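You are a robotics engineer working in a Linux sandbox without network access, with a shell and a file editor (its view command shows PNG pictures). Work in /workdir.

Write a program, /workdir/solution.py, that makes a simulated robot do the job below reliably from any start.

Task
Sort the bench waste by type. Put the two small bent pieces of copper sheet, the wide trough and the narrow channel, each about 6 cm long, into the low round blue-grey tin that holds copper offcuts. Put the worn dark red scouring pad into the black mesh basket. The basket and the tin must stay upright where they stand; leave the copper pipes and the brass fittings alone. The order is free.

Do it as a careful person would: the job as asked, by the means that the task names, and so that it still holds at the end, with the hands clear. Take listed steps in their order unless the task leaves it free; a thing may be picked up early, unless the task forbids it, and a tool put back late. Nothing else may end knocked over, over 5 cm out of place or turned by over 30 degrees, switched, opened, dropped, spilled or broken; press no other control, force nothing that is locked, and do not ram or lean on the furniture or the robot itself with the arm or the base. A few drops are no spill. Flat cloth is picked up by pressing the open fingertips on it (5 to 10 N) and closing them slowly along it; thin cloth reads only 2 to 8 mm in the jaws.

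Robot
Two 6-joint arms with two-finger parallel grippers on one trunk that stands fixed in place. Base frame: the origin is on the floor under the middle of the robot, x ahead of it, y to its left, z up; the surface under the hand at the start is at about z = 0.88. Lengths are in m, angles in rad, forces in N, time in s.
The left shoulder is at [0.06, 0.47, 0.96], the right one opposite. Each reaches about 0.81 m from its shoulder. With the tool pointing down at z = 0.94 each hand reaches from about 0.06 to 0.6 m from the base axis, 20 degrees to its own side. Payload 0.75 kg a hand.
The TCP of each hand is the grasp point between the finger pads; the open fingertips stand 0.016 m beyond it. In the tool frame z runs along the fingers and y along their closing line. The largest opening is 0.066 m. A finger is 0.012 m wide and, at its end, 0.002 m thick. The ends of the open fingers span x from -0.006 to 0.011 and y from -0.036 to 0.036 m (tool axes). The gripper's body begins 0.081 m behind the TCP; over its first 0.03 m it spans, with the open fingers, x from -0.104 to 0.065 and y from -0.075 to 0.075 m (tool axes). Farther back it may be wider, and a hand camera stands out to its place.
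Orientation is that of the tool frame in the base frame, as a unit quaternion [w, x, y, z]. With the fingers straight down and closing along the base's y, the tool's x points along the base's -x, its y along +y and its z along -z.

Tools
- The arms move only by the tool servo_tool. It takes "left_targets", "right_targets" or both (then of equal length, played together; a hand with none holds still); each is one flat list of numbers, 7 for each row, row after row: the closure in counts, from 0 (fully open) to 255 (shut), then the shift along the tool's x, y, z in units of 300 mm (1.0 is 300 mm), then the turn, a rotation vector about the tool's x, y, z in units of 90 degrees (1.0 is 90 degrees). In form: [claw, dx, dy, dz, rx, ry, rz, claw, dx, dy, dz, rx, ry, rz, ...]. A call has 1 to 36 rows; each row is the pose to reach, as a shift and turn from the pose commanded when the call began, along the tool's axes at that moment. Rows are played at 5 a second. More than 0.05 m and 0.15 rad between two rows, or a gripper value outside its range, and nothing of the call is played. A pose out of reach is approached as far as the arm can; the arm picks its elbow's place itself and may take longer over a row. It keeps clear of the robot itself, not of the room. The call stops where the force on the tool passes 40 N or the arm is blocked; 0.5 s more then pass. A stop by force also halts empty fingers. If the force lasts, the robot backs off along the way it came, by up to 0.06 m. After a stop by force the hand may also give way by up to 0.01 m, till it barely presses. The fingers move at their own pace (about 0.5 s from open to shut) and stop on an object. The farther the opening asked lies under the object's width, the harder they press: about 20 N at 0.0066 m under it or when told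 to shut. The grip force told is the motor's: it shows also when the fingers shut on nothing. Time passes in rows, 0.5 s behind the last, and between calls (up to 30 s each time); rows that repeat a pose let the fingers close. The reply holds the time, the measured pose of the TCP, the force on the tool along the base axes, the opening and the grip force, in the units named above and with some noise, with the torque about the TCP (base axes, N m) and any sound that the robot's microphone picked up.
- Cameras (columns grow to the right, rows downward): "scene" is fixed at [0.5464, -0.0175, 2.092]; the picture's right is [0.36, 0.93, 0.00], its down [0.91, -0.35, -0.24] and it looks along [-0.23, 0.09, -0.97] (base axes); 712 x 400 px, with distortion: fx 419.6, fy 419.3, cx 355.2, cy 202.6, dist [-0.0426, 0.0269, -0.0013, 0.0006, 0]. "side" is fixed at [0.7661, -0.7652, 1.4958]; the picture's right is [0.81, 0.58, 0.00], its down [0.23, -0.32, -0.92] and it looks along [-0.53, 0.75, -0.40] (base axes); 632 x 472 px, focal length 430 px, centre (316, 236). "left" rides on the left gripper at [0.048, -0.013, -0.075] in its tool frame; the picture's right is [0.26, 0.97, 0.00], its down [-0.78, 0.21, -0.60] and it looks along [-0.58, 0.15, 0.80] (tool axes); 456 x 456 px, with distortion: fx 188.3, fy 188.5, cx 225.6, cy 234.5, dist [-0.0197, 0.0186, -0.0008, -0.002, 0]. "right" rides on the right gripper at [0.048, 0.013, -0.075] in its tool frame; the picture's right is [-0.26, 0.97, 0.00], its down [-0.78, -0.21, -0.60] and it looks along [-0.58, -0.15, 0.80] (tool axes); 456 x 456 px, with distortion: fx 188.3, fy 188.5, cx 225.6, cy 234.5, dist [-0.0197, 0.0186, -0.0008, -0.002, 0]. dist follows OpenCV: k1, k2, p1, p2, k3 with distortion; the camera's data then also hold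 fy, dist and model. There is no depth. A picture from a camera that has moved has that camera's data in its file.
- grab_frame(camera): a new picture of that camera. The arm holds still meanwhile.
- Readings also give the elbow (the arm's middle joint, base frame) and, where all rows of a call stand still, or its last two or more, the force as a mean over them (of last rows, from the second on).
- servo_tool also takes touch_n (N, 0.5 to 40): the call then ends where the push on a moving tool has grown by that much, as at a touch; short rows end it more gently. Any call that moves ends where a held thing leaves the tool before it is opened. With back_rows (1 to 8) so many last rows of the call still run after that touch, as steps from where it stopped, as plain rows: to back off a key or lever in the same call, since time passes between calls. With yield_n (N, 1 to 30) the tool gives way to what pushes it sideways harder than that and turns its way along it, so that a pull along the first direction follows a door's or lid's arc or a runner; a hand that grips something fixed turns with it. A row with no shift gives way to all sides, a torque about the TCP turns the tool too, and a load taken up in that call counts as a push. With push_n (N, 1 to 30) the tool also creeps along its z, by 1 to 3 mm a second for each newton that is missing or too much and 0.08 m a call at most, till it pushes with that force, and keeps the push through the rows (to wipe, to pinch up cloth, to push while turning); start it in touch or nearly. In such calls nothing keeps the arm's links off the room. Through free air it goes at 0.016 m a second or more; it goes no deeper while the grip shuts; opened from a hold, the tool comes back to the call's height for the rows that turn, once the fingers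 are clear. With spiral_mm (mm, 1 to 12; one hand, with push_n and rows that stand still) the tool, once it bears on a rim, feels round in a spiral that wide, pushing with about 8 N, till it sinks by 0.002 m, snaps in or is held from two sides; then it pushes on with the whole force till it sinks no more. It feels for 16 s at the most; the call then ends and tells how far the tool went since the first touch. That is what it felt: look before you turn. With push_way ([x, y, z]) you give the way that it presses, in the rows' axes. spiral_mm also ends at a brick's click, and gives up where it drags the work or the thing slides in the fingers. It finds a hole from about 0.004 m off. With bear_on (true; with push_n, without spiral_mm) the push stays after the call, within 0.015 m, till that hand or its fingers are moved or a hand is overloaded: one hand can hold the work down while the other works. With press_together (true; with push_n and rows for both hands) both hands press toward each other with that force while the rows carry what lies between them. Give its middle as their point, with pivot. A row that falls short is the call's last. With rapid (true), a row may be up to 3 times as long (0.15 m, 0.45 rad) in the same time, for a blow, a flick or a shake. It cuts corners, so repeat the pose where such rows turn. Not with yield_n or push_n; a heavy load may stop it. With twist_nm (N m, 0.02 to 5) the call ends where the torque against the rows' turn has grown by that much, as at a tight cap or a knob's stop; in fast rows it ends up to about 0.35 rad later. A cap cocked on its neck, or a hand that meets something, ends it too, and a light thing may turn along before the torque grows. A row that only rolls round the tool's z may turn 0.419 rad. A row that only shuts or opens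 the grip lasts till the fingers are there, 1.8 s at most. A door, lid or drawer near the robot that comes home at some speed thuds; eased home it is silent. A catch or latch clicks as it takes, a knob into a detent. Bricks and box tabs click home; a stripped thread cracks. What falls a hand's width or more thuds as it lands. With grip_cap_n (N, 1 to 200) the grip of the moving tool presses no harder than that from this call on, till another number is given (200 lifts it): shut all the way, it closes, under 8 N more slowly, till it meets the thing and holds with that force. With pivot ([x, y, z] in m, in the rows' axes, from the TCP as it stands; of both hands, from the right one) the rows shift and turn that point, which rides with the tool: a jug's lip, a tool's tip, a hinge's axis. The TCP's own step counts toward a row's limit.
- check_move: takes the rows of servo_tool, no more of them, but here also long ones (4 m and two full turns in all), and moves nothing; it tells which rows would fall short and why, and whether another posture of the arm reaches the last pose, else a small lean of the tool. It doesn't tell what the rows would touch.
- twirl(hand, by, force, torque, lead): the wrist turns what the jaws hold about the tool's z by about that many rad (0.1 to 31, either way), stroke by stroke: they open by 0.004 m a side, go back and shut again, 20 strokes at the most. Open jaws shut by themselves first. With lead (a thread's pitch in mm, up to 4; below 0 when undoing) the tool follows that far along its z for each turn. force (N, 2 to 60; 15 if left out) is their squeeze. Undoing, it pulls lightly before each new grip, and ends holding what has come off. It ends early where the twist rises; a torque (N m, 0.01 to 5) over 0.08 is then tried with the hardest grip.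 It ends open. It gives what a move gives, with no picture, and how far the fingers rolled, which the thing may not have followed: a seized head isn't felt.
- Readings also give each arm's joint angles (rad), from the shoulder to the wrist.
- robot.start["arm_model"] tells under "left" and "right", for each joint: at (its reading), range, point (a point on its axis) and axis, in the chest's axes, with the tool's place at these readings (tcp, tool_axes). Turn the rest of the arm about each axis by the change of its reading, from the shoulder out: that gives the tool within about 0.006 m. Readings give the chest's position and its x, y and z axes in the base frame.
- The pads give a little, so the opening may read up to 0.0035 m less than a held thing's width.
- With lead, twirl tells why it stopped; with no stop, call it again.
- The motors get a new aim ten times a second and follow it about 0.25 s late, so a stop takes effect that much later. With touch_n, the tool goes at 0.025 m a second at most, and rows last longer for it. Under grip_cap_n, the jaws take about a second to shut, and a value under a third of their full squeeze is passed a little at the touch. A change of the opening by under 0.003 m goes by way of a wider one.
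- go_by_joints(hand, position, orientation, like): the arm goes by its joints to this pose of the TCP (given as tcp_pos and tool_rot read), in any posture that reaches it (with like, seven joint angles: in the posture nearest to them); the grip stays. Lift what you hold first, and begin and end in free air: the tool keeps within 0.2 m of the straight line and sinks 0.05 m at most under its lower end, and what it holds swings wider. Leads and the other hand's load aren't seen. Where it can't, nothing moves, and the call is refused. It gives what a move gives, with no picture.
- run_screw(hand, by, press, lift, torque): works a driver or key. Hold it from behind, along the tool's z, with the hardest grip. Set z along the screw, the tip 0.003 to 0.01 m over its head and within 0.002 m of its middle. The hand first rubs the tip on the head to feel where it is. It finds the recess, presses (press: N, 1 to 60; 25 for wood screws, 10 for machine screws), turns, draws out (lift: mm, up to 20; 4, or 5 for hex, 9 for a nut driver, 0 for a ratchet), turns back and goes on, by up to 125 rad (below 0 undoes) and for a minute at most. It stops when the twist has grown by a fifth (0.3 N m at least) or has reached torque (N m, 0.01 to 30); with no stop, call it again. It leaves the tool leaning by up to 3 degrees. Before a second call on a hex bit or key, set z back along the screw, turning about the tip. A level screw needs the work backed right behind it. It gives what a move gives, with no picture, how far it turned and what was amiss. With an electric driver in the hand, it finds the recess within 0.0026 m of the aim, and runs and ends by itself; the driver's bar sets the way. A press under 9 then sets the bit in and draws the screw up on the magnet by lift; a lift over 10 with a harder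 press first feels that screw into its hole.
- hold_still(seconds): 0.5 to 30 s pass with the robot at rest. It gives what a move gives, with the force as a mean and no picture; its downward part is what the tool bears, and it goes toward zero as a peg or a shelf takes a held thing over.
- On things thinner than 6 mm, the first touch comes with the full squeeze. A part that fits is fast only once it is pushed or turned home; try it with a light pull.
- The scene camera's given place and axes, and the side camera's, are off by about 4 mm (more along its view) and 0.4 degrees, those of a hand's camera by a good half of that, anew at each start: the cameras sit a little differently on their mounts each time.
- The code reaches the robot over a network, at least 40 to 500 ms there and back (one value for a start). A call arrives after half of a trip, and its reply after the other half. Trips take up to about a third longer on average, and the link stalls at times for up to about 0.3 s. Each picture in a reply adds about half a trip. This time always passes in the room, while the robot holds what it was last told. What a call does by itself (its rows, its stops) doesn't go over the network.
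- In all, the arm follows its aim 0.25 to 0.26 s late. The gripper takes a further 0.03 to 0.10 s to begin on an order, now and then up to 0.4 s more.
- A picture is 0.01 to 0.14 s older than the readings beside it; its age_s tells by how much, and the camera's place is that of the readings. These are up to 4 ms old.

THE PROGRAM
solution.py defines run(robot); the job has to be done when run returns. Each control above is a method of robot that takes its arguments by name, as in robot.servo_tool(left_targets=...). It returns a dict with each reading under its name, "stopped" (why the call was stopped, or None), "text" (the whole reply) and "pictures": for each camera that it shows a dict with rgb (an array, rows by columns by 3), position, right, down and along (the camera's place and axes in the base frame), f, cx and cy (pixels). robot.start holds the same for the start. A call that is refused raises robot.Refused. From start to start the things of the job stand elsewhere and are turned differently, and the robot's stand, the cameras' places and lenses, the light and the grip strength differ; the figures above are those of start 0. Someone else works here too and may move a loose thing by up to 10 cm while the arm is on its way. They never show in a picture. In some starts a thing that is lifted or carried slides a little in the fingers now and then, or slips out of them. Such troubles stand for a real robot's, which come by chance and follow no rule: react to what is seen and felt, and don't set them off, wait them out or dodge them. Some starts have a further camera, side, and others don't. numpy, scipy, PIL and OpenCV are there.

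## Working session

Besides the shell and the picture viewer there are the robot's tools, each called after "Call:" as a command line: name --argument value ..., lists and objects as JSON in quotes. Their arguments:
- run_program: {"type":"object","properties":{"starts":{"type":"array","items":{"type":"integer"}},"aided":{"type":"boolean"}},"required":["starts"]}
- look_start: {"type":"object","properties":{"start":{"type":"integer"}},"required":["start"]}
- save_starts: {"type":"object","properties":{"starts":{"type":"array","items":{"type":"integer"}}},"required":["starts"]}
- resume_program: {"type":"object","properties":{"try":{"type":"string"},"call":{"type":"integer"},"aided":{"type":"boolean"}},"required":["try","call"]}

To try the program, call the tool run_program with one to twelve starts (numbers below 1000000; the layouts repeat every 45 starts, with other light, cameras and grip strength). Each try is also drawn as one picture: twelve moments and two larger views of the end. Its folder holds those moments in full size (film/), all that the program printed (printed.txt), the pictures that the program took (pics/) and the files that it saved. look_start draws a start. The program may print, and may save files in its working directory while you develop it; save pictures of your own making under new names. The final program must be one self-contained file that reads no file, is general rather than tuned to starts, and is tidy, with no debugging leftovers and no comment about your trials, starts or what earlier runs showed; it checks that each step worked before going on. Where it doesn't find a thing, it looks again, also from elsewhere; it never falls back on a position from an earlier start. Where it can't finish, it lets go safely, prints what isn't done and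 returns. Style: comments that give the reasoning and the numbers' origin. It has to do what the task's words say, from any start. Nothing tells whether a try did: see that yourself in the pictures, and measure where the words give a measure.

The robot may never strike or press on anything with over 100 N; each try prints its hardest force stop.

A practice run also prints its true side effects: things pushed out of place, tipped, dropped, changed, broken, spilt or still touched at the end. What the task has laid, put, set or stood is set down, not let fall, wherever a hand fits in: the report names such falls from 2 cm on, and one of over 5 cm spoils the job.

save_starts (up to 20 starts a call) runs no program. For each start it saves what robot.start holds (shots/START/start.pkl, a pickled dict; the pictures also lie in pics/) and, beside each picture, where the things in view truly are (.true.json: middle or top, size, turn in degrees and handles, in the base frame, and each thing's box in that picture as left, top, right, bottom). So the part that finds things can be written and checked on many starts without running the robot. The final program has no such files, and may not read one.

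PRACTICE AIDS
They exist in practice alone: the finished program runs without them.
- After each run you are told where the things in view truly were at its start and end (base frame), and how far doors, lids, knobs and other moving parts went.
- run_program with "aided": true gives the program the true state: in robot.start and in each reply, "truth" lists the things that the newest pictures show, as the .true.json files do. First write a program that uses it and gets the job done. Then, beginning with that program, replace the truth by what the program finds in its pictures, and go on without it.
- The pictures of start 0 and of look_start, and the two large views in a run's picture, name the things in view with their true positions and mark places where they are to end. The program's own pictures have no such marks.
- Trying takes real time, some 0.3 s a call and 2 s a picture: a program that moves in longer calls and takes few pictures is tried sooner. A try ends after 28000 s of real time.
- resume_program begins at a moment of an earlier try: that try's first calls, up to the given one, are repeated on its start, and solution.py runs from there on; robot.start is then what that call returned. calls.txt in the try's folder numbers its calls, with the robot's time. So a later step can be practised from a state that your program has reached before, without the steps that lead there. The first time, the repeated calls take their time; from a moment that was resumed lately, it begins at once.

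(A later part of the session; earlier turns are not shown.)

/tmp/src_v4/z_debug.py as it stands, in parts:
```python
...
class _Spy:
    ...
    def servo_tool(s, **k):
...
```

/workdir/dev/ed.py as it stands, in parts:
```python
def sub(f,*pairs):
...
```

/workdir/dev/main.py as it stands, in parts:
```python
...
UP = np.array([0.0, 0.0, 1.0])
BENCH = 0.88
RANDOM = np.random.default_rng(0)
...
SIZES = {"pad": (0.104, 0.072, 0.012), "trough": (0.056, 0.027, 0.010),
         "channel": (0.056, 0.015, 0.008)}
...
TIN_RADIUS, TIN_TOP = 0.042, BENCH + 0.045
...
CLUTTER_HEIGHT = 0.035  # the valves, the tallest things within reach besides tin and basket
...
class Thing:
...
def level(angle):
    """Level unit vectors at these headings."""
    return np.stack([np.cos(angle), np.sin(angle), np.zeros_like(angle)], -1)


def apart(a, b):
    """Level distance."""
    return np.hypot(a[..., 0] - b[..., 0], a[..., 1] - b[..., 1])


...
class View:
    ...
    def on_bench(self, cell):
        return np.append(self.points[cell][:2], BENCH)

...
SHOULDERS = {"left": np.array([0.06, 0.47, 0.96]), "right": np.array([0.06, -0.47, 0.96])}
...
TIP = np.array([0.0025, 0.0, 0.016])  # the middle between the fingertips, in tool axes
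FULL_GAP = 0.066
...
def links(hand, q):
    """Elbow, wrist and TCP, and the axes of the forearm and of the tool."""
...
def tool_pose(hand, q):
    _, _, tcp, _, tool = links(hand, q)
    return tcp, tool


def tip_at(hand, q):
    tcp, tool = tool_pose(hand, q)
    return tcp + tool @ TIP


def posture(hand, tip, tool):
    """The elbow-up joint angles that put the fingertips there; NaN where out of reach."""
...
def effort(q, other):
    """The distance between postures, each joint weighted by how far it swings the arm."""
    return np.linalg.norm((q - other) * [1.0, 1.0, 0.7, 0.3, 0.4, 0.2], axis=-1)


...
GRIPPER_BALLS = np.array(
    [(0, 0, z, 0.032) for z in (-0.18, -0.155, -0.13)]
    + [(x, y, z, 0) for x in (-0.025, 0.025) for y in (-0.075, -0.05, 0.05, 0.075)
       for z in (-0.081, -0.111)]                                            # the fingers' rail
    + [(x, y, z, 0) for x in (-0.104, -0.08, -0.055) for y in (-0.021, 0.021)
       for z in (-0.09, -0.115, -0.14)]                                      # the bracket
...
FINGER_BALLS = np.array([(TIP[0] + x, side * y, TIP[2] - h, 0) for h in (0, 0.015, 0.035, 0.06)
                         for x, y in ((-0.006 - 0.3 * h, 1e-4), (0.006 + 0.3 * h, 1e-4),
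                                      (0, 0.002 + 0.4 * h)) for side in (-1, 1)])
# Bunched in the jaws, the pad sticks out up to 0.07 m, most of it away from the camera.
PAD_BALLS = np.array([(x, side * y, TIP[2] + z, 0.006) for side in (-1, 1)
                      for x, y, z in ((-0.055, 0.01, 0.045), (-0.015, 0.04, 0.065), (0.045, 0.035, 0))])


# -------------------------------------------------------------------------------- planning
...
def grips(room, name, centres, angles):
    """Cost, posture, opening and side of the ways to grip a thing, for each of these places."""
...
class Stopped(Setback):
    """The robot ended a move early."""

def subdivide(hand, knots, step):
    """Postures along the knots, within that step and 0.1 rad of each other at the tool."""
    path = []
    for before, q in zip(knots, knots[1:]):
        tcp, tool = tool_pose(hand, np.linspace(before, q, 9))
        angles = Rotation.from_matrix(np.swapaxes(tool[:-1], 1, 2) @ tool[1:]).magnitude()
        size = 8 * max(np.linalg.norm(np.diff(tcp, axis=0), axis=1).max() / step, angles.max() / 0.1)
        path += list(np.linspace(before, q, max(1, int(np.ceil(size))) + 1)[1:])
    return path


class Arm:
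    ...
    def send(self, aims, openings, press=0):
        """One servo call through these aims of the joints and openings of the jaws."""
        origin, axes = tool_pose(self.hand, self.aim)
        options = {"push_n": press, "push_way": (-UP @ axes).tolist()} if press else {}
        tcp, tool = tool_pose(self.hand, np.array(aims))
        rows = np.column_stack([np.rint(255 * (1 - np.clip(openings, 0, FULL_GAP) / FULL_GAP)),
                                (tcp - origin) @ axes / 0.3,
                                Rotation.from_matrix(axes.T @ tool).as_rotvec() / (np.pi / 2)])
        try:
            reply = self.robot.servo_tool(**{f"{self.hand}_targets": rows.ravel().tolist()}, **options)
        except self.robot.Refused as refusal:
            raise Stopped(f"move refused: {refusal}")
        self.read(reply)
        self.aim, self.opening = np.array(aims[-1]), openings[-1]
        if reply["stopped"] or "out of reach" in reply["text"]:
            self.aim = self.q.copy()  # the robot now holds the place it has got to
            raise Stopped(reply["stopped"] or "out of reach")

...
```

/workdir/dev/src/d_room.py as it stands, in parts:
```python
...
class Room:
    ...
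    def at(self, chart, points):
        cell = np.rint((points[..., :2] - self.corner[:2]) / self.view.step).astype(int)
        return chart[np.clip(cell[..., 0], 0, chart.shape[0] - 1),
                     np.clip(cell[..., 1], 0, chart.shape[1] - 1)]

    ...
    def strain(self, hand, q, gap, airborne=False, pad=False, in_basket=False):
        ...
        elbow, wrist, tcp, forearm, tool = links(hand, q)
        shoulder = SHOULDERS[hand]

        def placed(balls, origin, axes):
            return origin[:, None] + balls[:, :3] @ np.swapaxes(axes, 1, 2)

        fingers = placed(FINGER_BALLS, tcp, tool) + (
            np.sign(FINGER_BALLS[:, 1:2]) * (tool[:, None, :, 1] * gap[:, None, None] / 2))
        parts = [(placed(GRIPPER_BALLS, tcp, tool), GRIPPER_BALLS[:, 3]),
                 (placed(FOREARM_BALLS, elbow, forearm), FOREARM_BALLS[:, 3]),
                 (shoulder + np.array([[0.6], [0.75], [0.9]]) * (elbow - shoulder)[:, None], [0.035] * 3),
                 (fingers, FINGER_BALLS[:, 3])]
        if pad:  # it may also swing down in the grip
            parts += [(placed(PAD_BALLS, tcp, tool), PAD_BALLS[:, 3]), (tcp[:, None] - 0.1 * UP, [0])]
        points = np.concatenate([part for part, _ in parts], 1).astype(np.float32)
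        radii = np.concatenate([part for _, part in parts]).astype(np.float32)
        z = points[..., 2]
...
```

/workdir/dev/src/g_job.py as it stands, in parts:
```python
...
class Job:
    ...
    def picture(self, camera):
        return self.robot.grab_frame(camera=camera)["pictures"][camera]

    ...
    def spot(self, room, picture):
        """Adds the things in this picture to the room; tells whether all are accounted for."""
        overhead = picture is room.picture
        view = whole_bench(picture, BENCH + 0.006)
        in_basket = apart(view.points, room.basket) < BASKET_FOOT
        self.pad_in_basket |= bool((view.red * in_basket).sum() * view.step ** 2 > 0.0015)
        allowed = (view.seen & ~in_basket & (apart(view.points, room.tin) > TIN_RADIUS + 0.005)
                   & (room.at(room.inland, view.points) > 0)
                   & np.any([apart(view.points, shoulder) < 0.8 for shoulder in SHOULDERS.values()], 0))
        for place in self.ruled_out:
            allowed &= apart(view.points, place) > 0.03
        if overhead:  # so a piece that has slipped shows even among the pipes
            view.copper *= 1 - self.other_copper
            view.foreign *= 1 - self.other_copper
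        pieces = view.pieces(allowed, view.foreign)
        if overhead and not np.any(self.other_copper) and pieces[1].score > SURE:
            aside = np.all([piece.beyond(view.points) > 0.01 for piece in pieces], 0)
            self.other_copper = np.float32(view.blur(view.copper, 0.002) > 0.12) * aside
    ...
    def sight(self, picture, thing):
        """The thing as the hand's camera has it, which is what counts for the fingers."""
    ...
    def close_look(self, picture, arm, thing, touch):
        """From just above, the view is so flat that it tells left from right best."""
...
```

View /workdir/view/a.png

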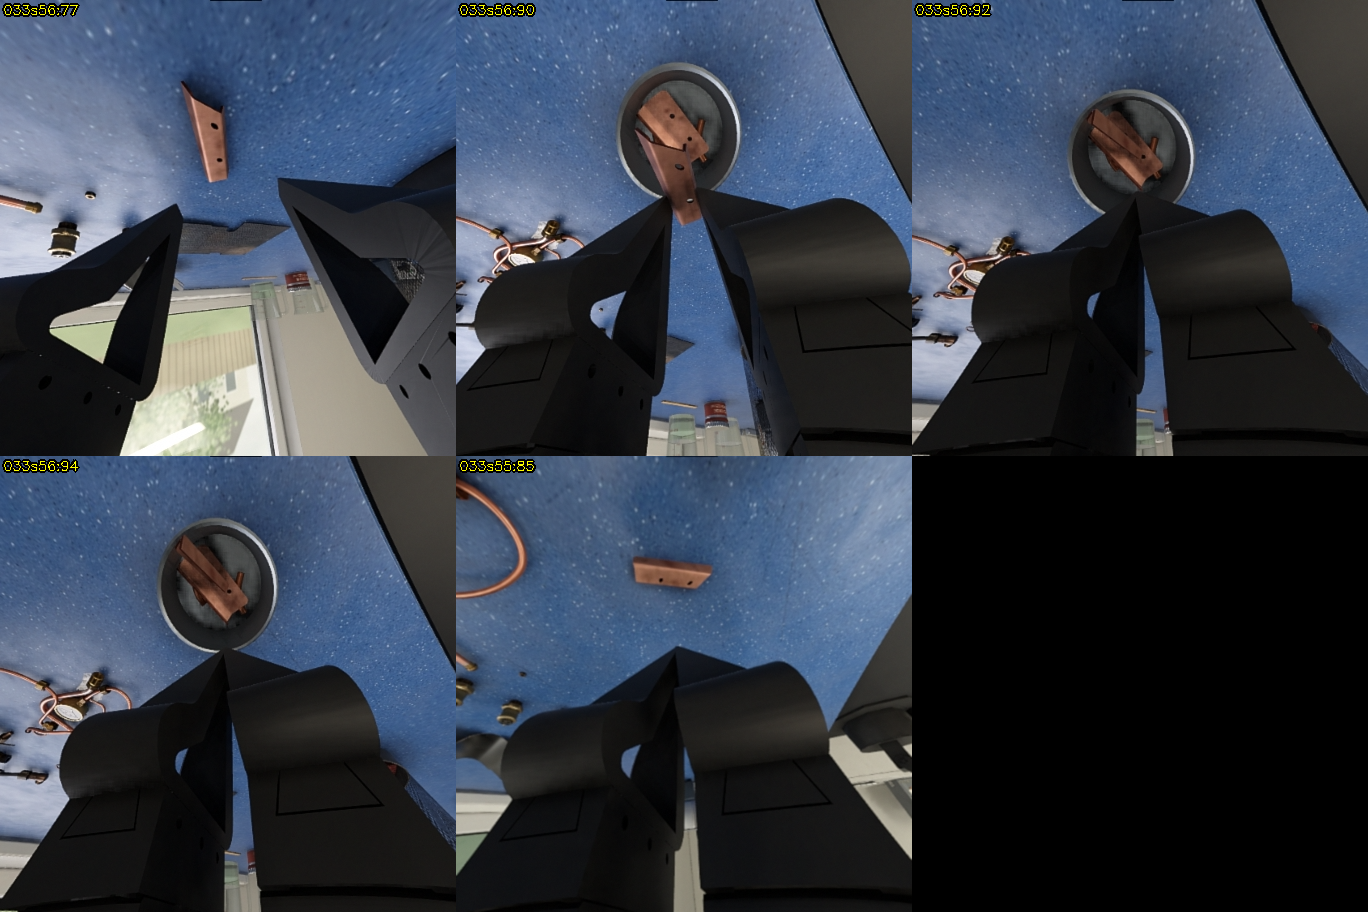

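```bash
cd /workdir; python dev/gs.py tr 029 030 031 033 | grep -v " ok$"; python dev/gs.py tr 029 030 031 033 | wc -l; python dev/pg.py 033; grep -c "left the tool" runs/03[13]*/printed.txt | grep -v ":0"; grep -h "STOP" runs/03[013]*/log.txt | cut -c1-120
```

```text
029s12     75 tr tilt 44 hd  -5 skew   0 d0.549 lands [-3, -3]  off   3.0 -11.8  gap [26.1, 33.9, 0.4] LOST
029s19     73 tr tilt 44 hd   5 skew   5 d0.555 lands [8]  off   7.5   5.4  gap [0.4] LOST
030s26    118 tr tilt 44 hd  85 skew -10 d0.545 lands [8]  off   9.6  -6.2  gap [0.3] LOST
030s29     97 tr tilt 44 hd  60 skew -20 d0.552 lands [4]  off   5.7   2.1  gap [0.4] EMPTY
031s51     76 tr tilt 22 hd -35 skew  10 d0.551 lands [2]  off   8.5  -8.7  gap [0.7] LOST
033s62    219 tr tilt 12 hd-235 skew -15 d0.556 lands [-2]  off  -5.0  -0.2  gap [4.6] LOST
38
/033_s52 tilt 45 hd 0 d 0.544 pad 0.3905 -0.0640 0 land 13 end 11 g 0.0074 14.1 0.0072 ok 
/033_s53 tilt 45 hd -23 d 0.493 pad 0.3438 -0.0314 67 land 14 end 14 g 0.0079 14.5 0.0076 ok 
/033_s55 tilt 45 hd 21 d 0.508 pad 0.3697 0.0323 21 land 18 end 20 g 0.0084 11.3 0.0081 ok 
/033_s56 tilt 45 hd -19 d 0.491 pad 0.2844 -0.0494 161 land 16 end 17 g 0.0072 20.0 0.007 ok 
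/033_s57 tilt 45 hd -45 d 0.474 pad 0.3406 -0.0890 135 land 16 end 17 g 0.0072 17.0 0.0071 ok 
/033_s59 tilt 45 hd -42 d 0.400 pad 0.3139 0.0168 48 land 16 end 18 g 0.0076 14.2 0.0019 FAIL 
/033_s59 tilt 38 hd -45 d 0.419 pad 0.3136 0.0095 45 land 16 end 17 g 0.0083 12.1 0.0078 ok 
/033_s60 tilt 38 hd -81 d 0.499 pad 0.2942 -0.1245 99 land 20 end 21 g 0.0085 12.8 0.0012 FAIL 
/033_s60 tilt 38 hd -12 d 0.542 pad 0.3035 -0.1160 90 land 9 end 8 g 0.0073 8.6 0.0073 ok 
/033_s61 tilt 45 hd -67 d 0.508 pad 0.2556 -0.1605 23 land 18 end 18 g 0.0076 13.4 0.0 FAIL 
/033_s61 tilt 45 hd -85 d 0.522 pad 0.2337 -0.1645 5 land 16 end 18 g 0.0071 10.3 0.0053 ok 
/033_s62 tilt 45 hd -62 d 0.532 pad 0.3887 -0.1482 118 land 17 end 18 g 0.0073 15.9 0.0025 FAIL 
/033_s62 tilt 38 hd -55 d 0.548 pad 0.3826 -0.1409 125 land 16 end 17 g 0.0076 14.3 0.007 ok 
/033_s63 tilt 50 hd -12 d 0.552 pad 0.4935 -0.0840 90 land 13 end 11 g 0.0063 14.1 0.0062 ok 
/033_s64 tilt 45 hd -65 d 0.516 pad 0.4342 -0.0868 25 land 16 end 17 g 0.0081 14.2 0.0081 ok 
/033_s65 tilt 45 hd -84 d 0.545 pad 0.3890 -0.1451 6 land 17 end 18 g 0.0077 14.6 0.0078 ok 
runs/031_start45/printed.txt:1
runs/031_start46/printed.txt:2
runs/033_start55/printed.txt:1
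runs/033_start56/printed.txt:1
runs/033_start57/printed.txt:1
139.9 STOP call 74 stopped in row 5 (right hand): the held thing left the tool; the commanded pose is now the measured o
101.4 STOP call 53 stopped in row 4 (right hand): the held thing left the tool; the commanded pose is now the measured o
137.8 STOP call 94 stopped in row 1 (right hand): the held thing left the tool; the commanded pose is now the measured o
 98.3 STOP call 54 stopped in row 4 (right hand): the held thing left the tool; the commanded pose is now the measured o
182.1 STOP call 121 stopped in row 5 (right hand): the held thing left the tool; the commanded pose is now the measured 
 98.9 STOP call 51 stopped in row 5 (right hand): the held thing left the tool; the commanded pose is now the measured o
151.8 STOP call 87 stopped in row 1 (right hand): the held thing left the tool; the commanded pose is now the measured o
136.3 STOP call 84 stopped in row 7 (right hand): the held thing left the tool; the commanded pose is now the measured o
154.2 STOP call 91 stopped in row 4 (right hand): the held thing left the tool; the commanded pose is now the measured o
157.5 STOP call 101 stopped in row 4 (right hand): the held thing left the tool; the commanded pose is now the measured 
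241.9 STOP call 122 stopped in row 4 (right hand): the held thing left the tool; the commanded pose is now the measured 
```

```bash
cd /workdir/dev; awk 'length>100 {print FILENAME":"FNR": "$0}' src/[a-g]*.py; python -m pyflakes main.py 2>&1 | head
```

```text
src/b_vision.py:140:                 things.append(Thing("pad", self.on_bench(cell), np.arctan2(long[1], long[0]), score))
src/c_body.py:119:                       for x, y, z in ((-0.055, 0.01, 0.045), (-0.015, 0.04, 0.065), (0.045, 0.035, 0))])
src/d_room.py:46:             clutter &= apart(points, self.camera + scale * (self.basket - self.camera)) > scale * radius
src/d_room.py:47:         heights = CLUTTER_HEIGHT * cv2.morphologyEx(np.uint8(clutter), cv2.MORPH_OPEN, np.ones((2, 2)))
src/d_room.py:62:         return sum(0.15 * np.exp(-(np.nan_to_num(effort(q, old)) / 0.12) ** 2) for old in self.tried)
src/d_room.py:79:                  (shoulder + np.array([[0.6], [0.75], [0.9]]) * (elbow - shoulder)[:, None], [0.035] * 3),
src/d_room.py:82:             parts += [(placed(PAD_BALLS, tcp, tool), PAD_BALLS[:, 3]), (tcp[:, None] - 0.1 * UP, [0])]
src/e_plan.py:21:         vias = np.concatenate([best, np.resize(best, (60, 2, 6)) + RANDOM.normal(0, spread, (60, 2, 6))])
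src/e_plan.py:67:         beside = centres[:, None] + (across + 0.016) * level(outward) - (along - 0.022) * level(forward)
src/e_plan.py:128:     cost = cost[free] + grips(room, thing.name, centres[free, -1], thing.angle + twist[free])[0].min(1)
src/f_arm.py:13:         size = 8 * max(np.linalg.norm(np.diff(tcp, axis=0), axis=1).max() / step, angles.max() / 0.1)
src/f_arm.py:34:         self.q = np.delete(reply[f"{self.hand}_joint angles"], 2) * [mirror, 1, 1, mirror, 1, mirror]
src/f_arm.py:57:             reply = self.robot.servo_tool(**{f"{self.hand}_targets": rows.ravel().tolist()}, **options)
src/f_arm.py:74:             lead = lead + (np.where(q > before, up, down) - lead) * (1 - np.exp(-abs(q - before) / 0.006))
src/f_arm.py:86:         """follow, for free air: a joint's friction alone can stop a move, so it is taken up again."""
src/f_arm.py:143:         shifts = -side * (FULL_GAP - np.maximum(openings, SIZES["pad"][2]))[:, None] / 2 * tool[:, 1]
src/g_job.py:41:         near = np.min([apart(point, self.room.basket) for point in links(arm.hand, path)[:3]], 0) < 0.3
src/g_job.py:42:         for part in np.array_split(np.arange(len(path)), 1 + len(path) // (14 if near.any() else 99)):
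src/g_job.py:89:                    & np.any([apart(view.points, shoulder) < 0.8 for shoulder in SHOULDERS.values()], 0))
src/g_job.py:150:                 seen = self.close_look(picture, arm, thing, touch) if low else self.sight(picture, thing)
src/g_job.py:170:             tip, sightline = tip_at(arm.hand, touch.q), np.asarray(picture["position"]) - thing.centre
src/g_job.py:244:             q = posture(hand, room.tin + (TIN_TOP - BENCH + 0.045) * UP - 0.015 * tools[..., 0], tools)
src/g_job.py:261:         """Upright the fingers fit into the tin; a piece gripped with a tilt now slopes that much."""
python3.13: No module named pyflakes
```

```bash
cd /workdir/dev; PYTHONPATH=. python - <<'EOF'
from ed import sub
sub('b_vision.py',
"""                things.append(Thing("pad", self.on_bench(cell), np.arctan2(long[1], long[0]), score))
""","""                angle = np.arctan2(long[1], long[0])
                things.append(Thing("pad", self.on_bench(cell), angle, score))
""")
sub('c_body.py',
"""PAD_BALLS = np.array([(x, side * y, TIP[2] + z, 0.006) for side in (-1, 1)
                      for x, y, z in ((-0.055, 0.01, 0.045), (-0.015, 0.04, 0.065), (0.045, 0.035, 0))])
""","""PAD_BALLS = np.array(
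    [(x, side * y, TIP[2] + z, 0.006) for side in (-1, 1)
     for x, y, z in ((-0.055, 0.01, 0.045), (-0.015, 0.04, 0.065), (0.045, 0.035, 0))])
""")
sub('d_room.py',
"""            clutter &= apart(points, self.camera + scale * (self.basket - self.camera)) > scale * radius
        heights = CLUTTER_HEIGHT * cv2.morphologyEx(np.uint8(clutter), cv2.MORPH_OPEN, np.ones((2, 2)))
""","""            middle = self.camera + scale * (self.basket - self.camera)
            clutter &= apart(points, middle) > scale * radius
        clutter = cv2.morphologyEx(np.uint8(clutter), cv2.MORPH_OPEN, np.ones((2, 2)))
        heights = CLUTTER_HEIGHT * clutter
""",
"""        return sum(0.15 * np.exp(-(np.nan_to_num(effort(q, old)) / 0.12) ** 2) for old in self.tried)
""","""        return sum(0.15 * np.exp(-(np.nan_to_num(effort(q, old)) / 0.12) ** 2)
                   for old in self.tried)
""",
"""        parts = [(placed(GRIPPER_BALLS""","""        upper_arm = shoulder + np.array([[0.6], [0.75], [0.9]]) * (elbow - shoulder)[:, None]
        parts = [(placed(GRIPPER_BALLS""",
"""                 (shoulder + np.array([[0.6], [0.75], [0.9]]) * (elbow - shoulder)[:, None], [0.035] * 3),
                 (fingers, FINGER_BALLS[:, 3])]
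""","""                 (upper_arm, [0.035] * 3), (fingers, FINGER_BALLS[:, 3])]
""",
"""            parts += [(placed(PAD_BALLS, tcp, tool), PAD_BALLS[:, 3]), (tcp[:, None] - 0.1 * UP, [0])]
""","""            parts += [(placed(PAD_BALLS, tcp, tool), PAD_BALLS[:, 3]),
                      (tcp[:, None] - 0.1 * UP, [0])]
""")
sub('e_plan.py',
"""        vias = np.concatenate([best, np.resize(best, (60, 2, 6)) + RANDOM.normal(0, spread, (60, 2, 6))])
""","""        vias = np.concatenate([best, RANDOM.normal(np.resize(best, (60, 2, 6)), spread)])
""",
"""        beside = centres[:, None] + (across + 0.016) * level(outward) - (along - 0.022) * level(forward)
""","""        beside = (centres[:, None] + (across + 0.016) * level(outward)
                  - (along - 0.022) * level(forward))
""",
"""    cost = cost[free] + grips(room, thing.name, centres[free, -1], thing.angle + twist[free])[0].min(1)
""","""    gripping = grips(room, thing.name, centres[free, -1], thing.angle + twist[free])[0]
    cost = cost[free] + gripping.min(1)
""")
sub('f_arm.py',
"""        size = 8 * max(np.linalg.norm(np.diff(tcp, axis=0), axis=1).max() / step, angles.max() / 0.1)
""","""        shifts = np.linalg.norm(np.diff(tcp, axis=0), axis=1)
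        size = 8 * max(shifts.max() / step, angles.max() / 0.1)
""",
"""        self.q = np.delete(reply[f"{self.hand}_joint angles"], 2) * [mirror, 1, 1, mirror, 1, mirror]
""","""        angles = np.delete(reply[f"{self.hand}_joint angles"], 2)
        self.q = angles * [mirror, 1, 1, mirror, 1, mirror]
""",
"""        try:
            reply = self.robot.servo_tool(**{f"{self.hand}_targets": rows.ravel().tolist()}, **options)
""","""        options[f"{self.hand}_targets"] = rows.ravel().tolist()
        try:
            reply = self.robot.servo_tool(**options)
""",
"""            lead = lead + (np.where(q > before, up, down) - lead) * (1 - np.exp(-abs(q - before) / 0.006))
""","""            share = 1 - np.exp(-abs(q - before) / 0.006)
            lead = lead + share * (np.where(q > before, up, down) - lead)
""",
'''"""follow, for free air: a joint's friction alone can stop a move, so it is taken up again."""''',
'''"""Follows through free air, where a stop by force is a joint's friction: it goes on."""''',
"""        shifts = -side * (FULL_GAP - np.maximum(openings, SIZES["pad"][2]))[:, None] / 2 * tool[:, 1]
        try:
            self.send(posture(self.hand, tip + shifts, tool), openings, press=7)
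""","""        closed = FULL_GAP - np.maximum(openings, SIZES["pad"][2])
        tips = tip - side * closed[:, None] / 2 * tool[:, 1]
        try:
            self.send(posture(self.hand, tips, tool), openings, press=7)
""",
'''def subdivide(hand, knots, step):
    """Postures along the knots, within that step and 0.1 rad of each other at the tool."""
    path = []
    for before, q in zip(knots, knots[1:]):
''','''def reachable(postures):
    if not np.isfinite(postures).all():
        raise Stopped("out of reach")
    return np.array(postures)


def subdivide(hand, knots, step):
    """Postures along the knots, within that step and 0.1 rad of each other at the tool."""
    path = []
    for before, q in zip(reachable(knots), knots[1:]):
''',
"tcp, tool = tool_pose(self.hand, np.array(aims))","tcp, tool = tool_pose(self.hand, reachable(aims))")
sub('g_job.py',
"""        near = np.min([apart(point, self.room.basket) for point in links(arm.hand, path)[:3]], 0) < 0.3
        for part in np.array_split(np.arange(len(path)), 1 + len(path) // (14 if near.any() else 99)):
""","""        near = apart(np.array(links(arm.hand, path)[:3]), self.room.basket).min(0) < 0.3
        stretches = 1 + len(path) // 14 if near.any() else 1
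        for part in np.array_split(np.arange(len(path)), stretches):
""",
"""        allowed = (view.seen & ~in_basket & (apart(view.points, room.tin) > TIN_RADIUS + 0.005)
                   & (room.at(room.inland, view.points) > 0)
                   & np.any([apart(view.points, shoulder) < 0.8 for shoulder in SHOULDERS.values()], 0))
""","""        reach = np.min([apart(view.points, shoulder) for shoulder in SHOULDERS.values()], 0)
        allowed = (view.seen & ~in_basket & (apart(view.points, room.tin) > TIN_RADIUS + 0.005)
                   & (room.at(room.inland, view.points) > 0) & (reach < 0.8))
""",
"""                seen = self.close_look(picture, arm, thing, touch) if low else self.sight(picture, thing)
""","""                seen = (self.close_look(picture, arm, thing, touch) if low
                        else self.sight(picture, thing))
""",
"""            tip, sightline = tip_at(arm.hand, touch.q), np.asarray(picture["position"]) - thing.centre
""","""            tip = tip_at(arm.hand, touch.q)
            sightline = np.asarray(picture["position"]) - thing.centre
""",
"""            q = posture(hand, room.tin + (TIN_TOP - BENCH + 0.045) * UP - 0.015 * tools[..., 0], tools)
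""","""            tips = room.tin + (TIN_TOP - BENCH + 0.045) * UP - 0.015 * tools[..., 0]
            q = posture(hand, tips, tools)
""",
'''"""Upright the fingers fit into the tin; a piece gripped with a tilt now slopes that much."""''',
'''"""Only upright do the fingers fit in; a piece gripped with a tilt now slopes that much."""''')
EOF
sh build.sh;  awk 'length>100 {print FILENAME":"FNR": "$0}' main.py; cd ..; python dev/pp2.py 2 4 28
```

```text
1234 ../main.py
 2 | pa r0.56 l c0.02 t45 d0.413 | tr r0.68 r c0.53 t50 d0.556 SL r c0.35 t43 d0.563 | ch r0.63 r c0.42 t50 d0.559 SL r c0.28 t33 d0.537
 4 | pa r0.50 l c0.02 t45 d0.385 | tr r0.76 none SL l c0.82 t50 d0.531 | ch r0.68 r c0.14 t44 d0.560
28 | pa r0.47 l c0.02 t45 d0.355 | tr r0.74 none SL r c0.96 t55 d0.585 | ch r0.65 r c0.58 t44 d0.552 SL r c0.31 t43 d0.539
```

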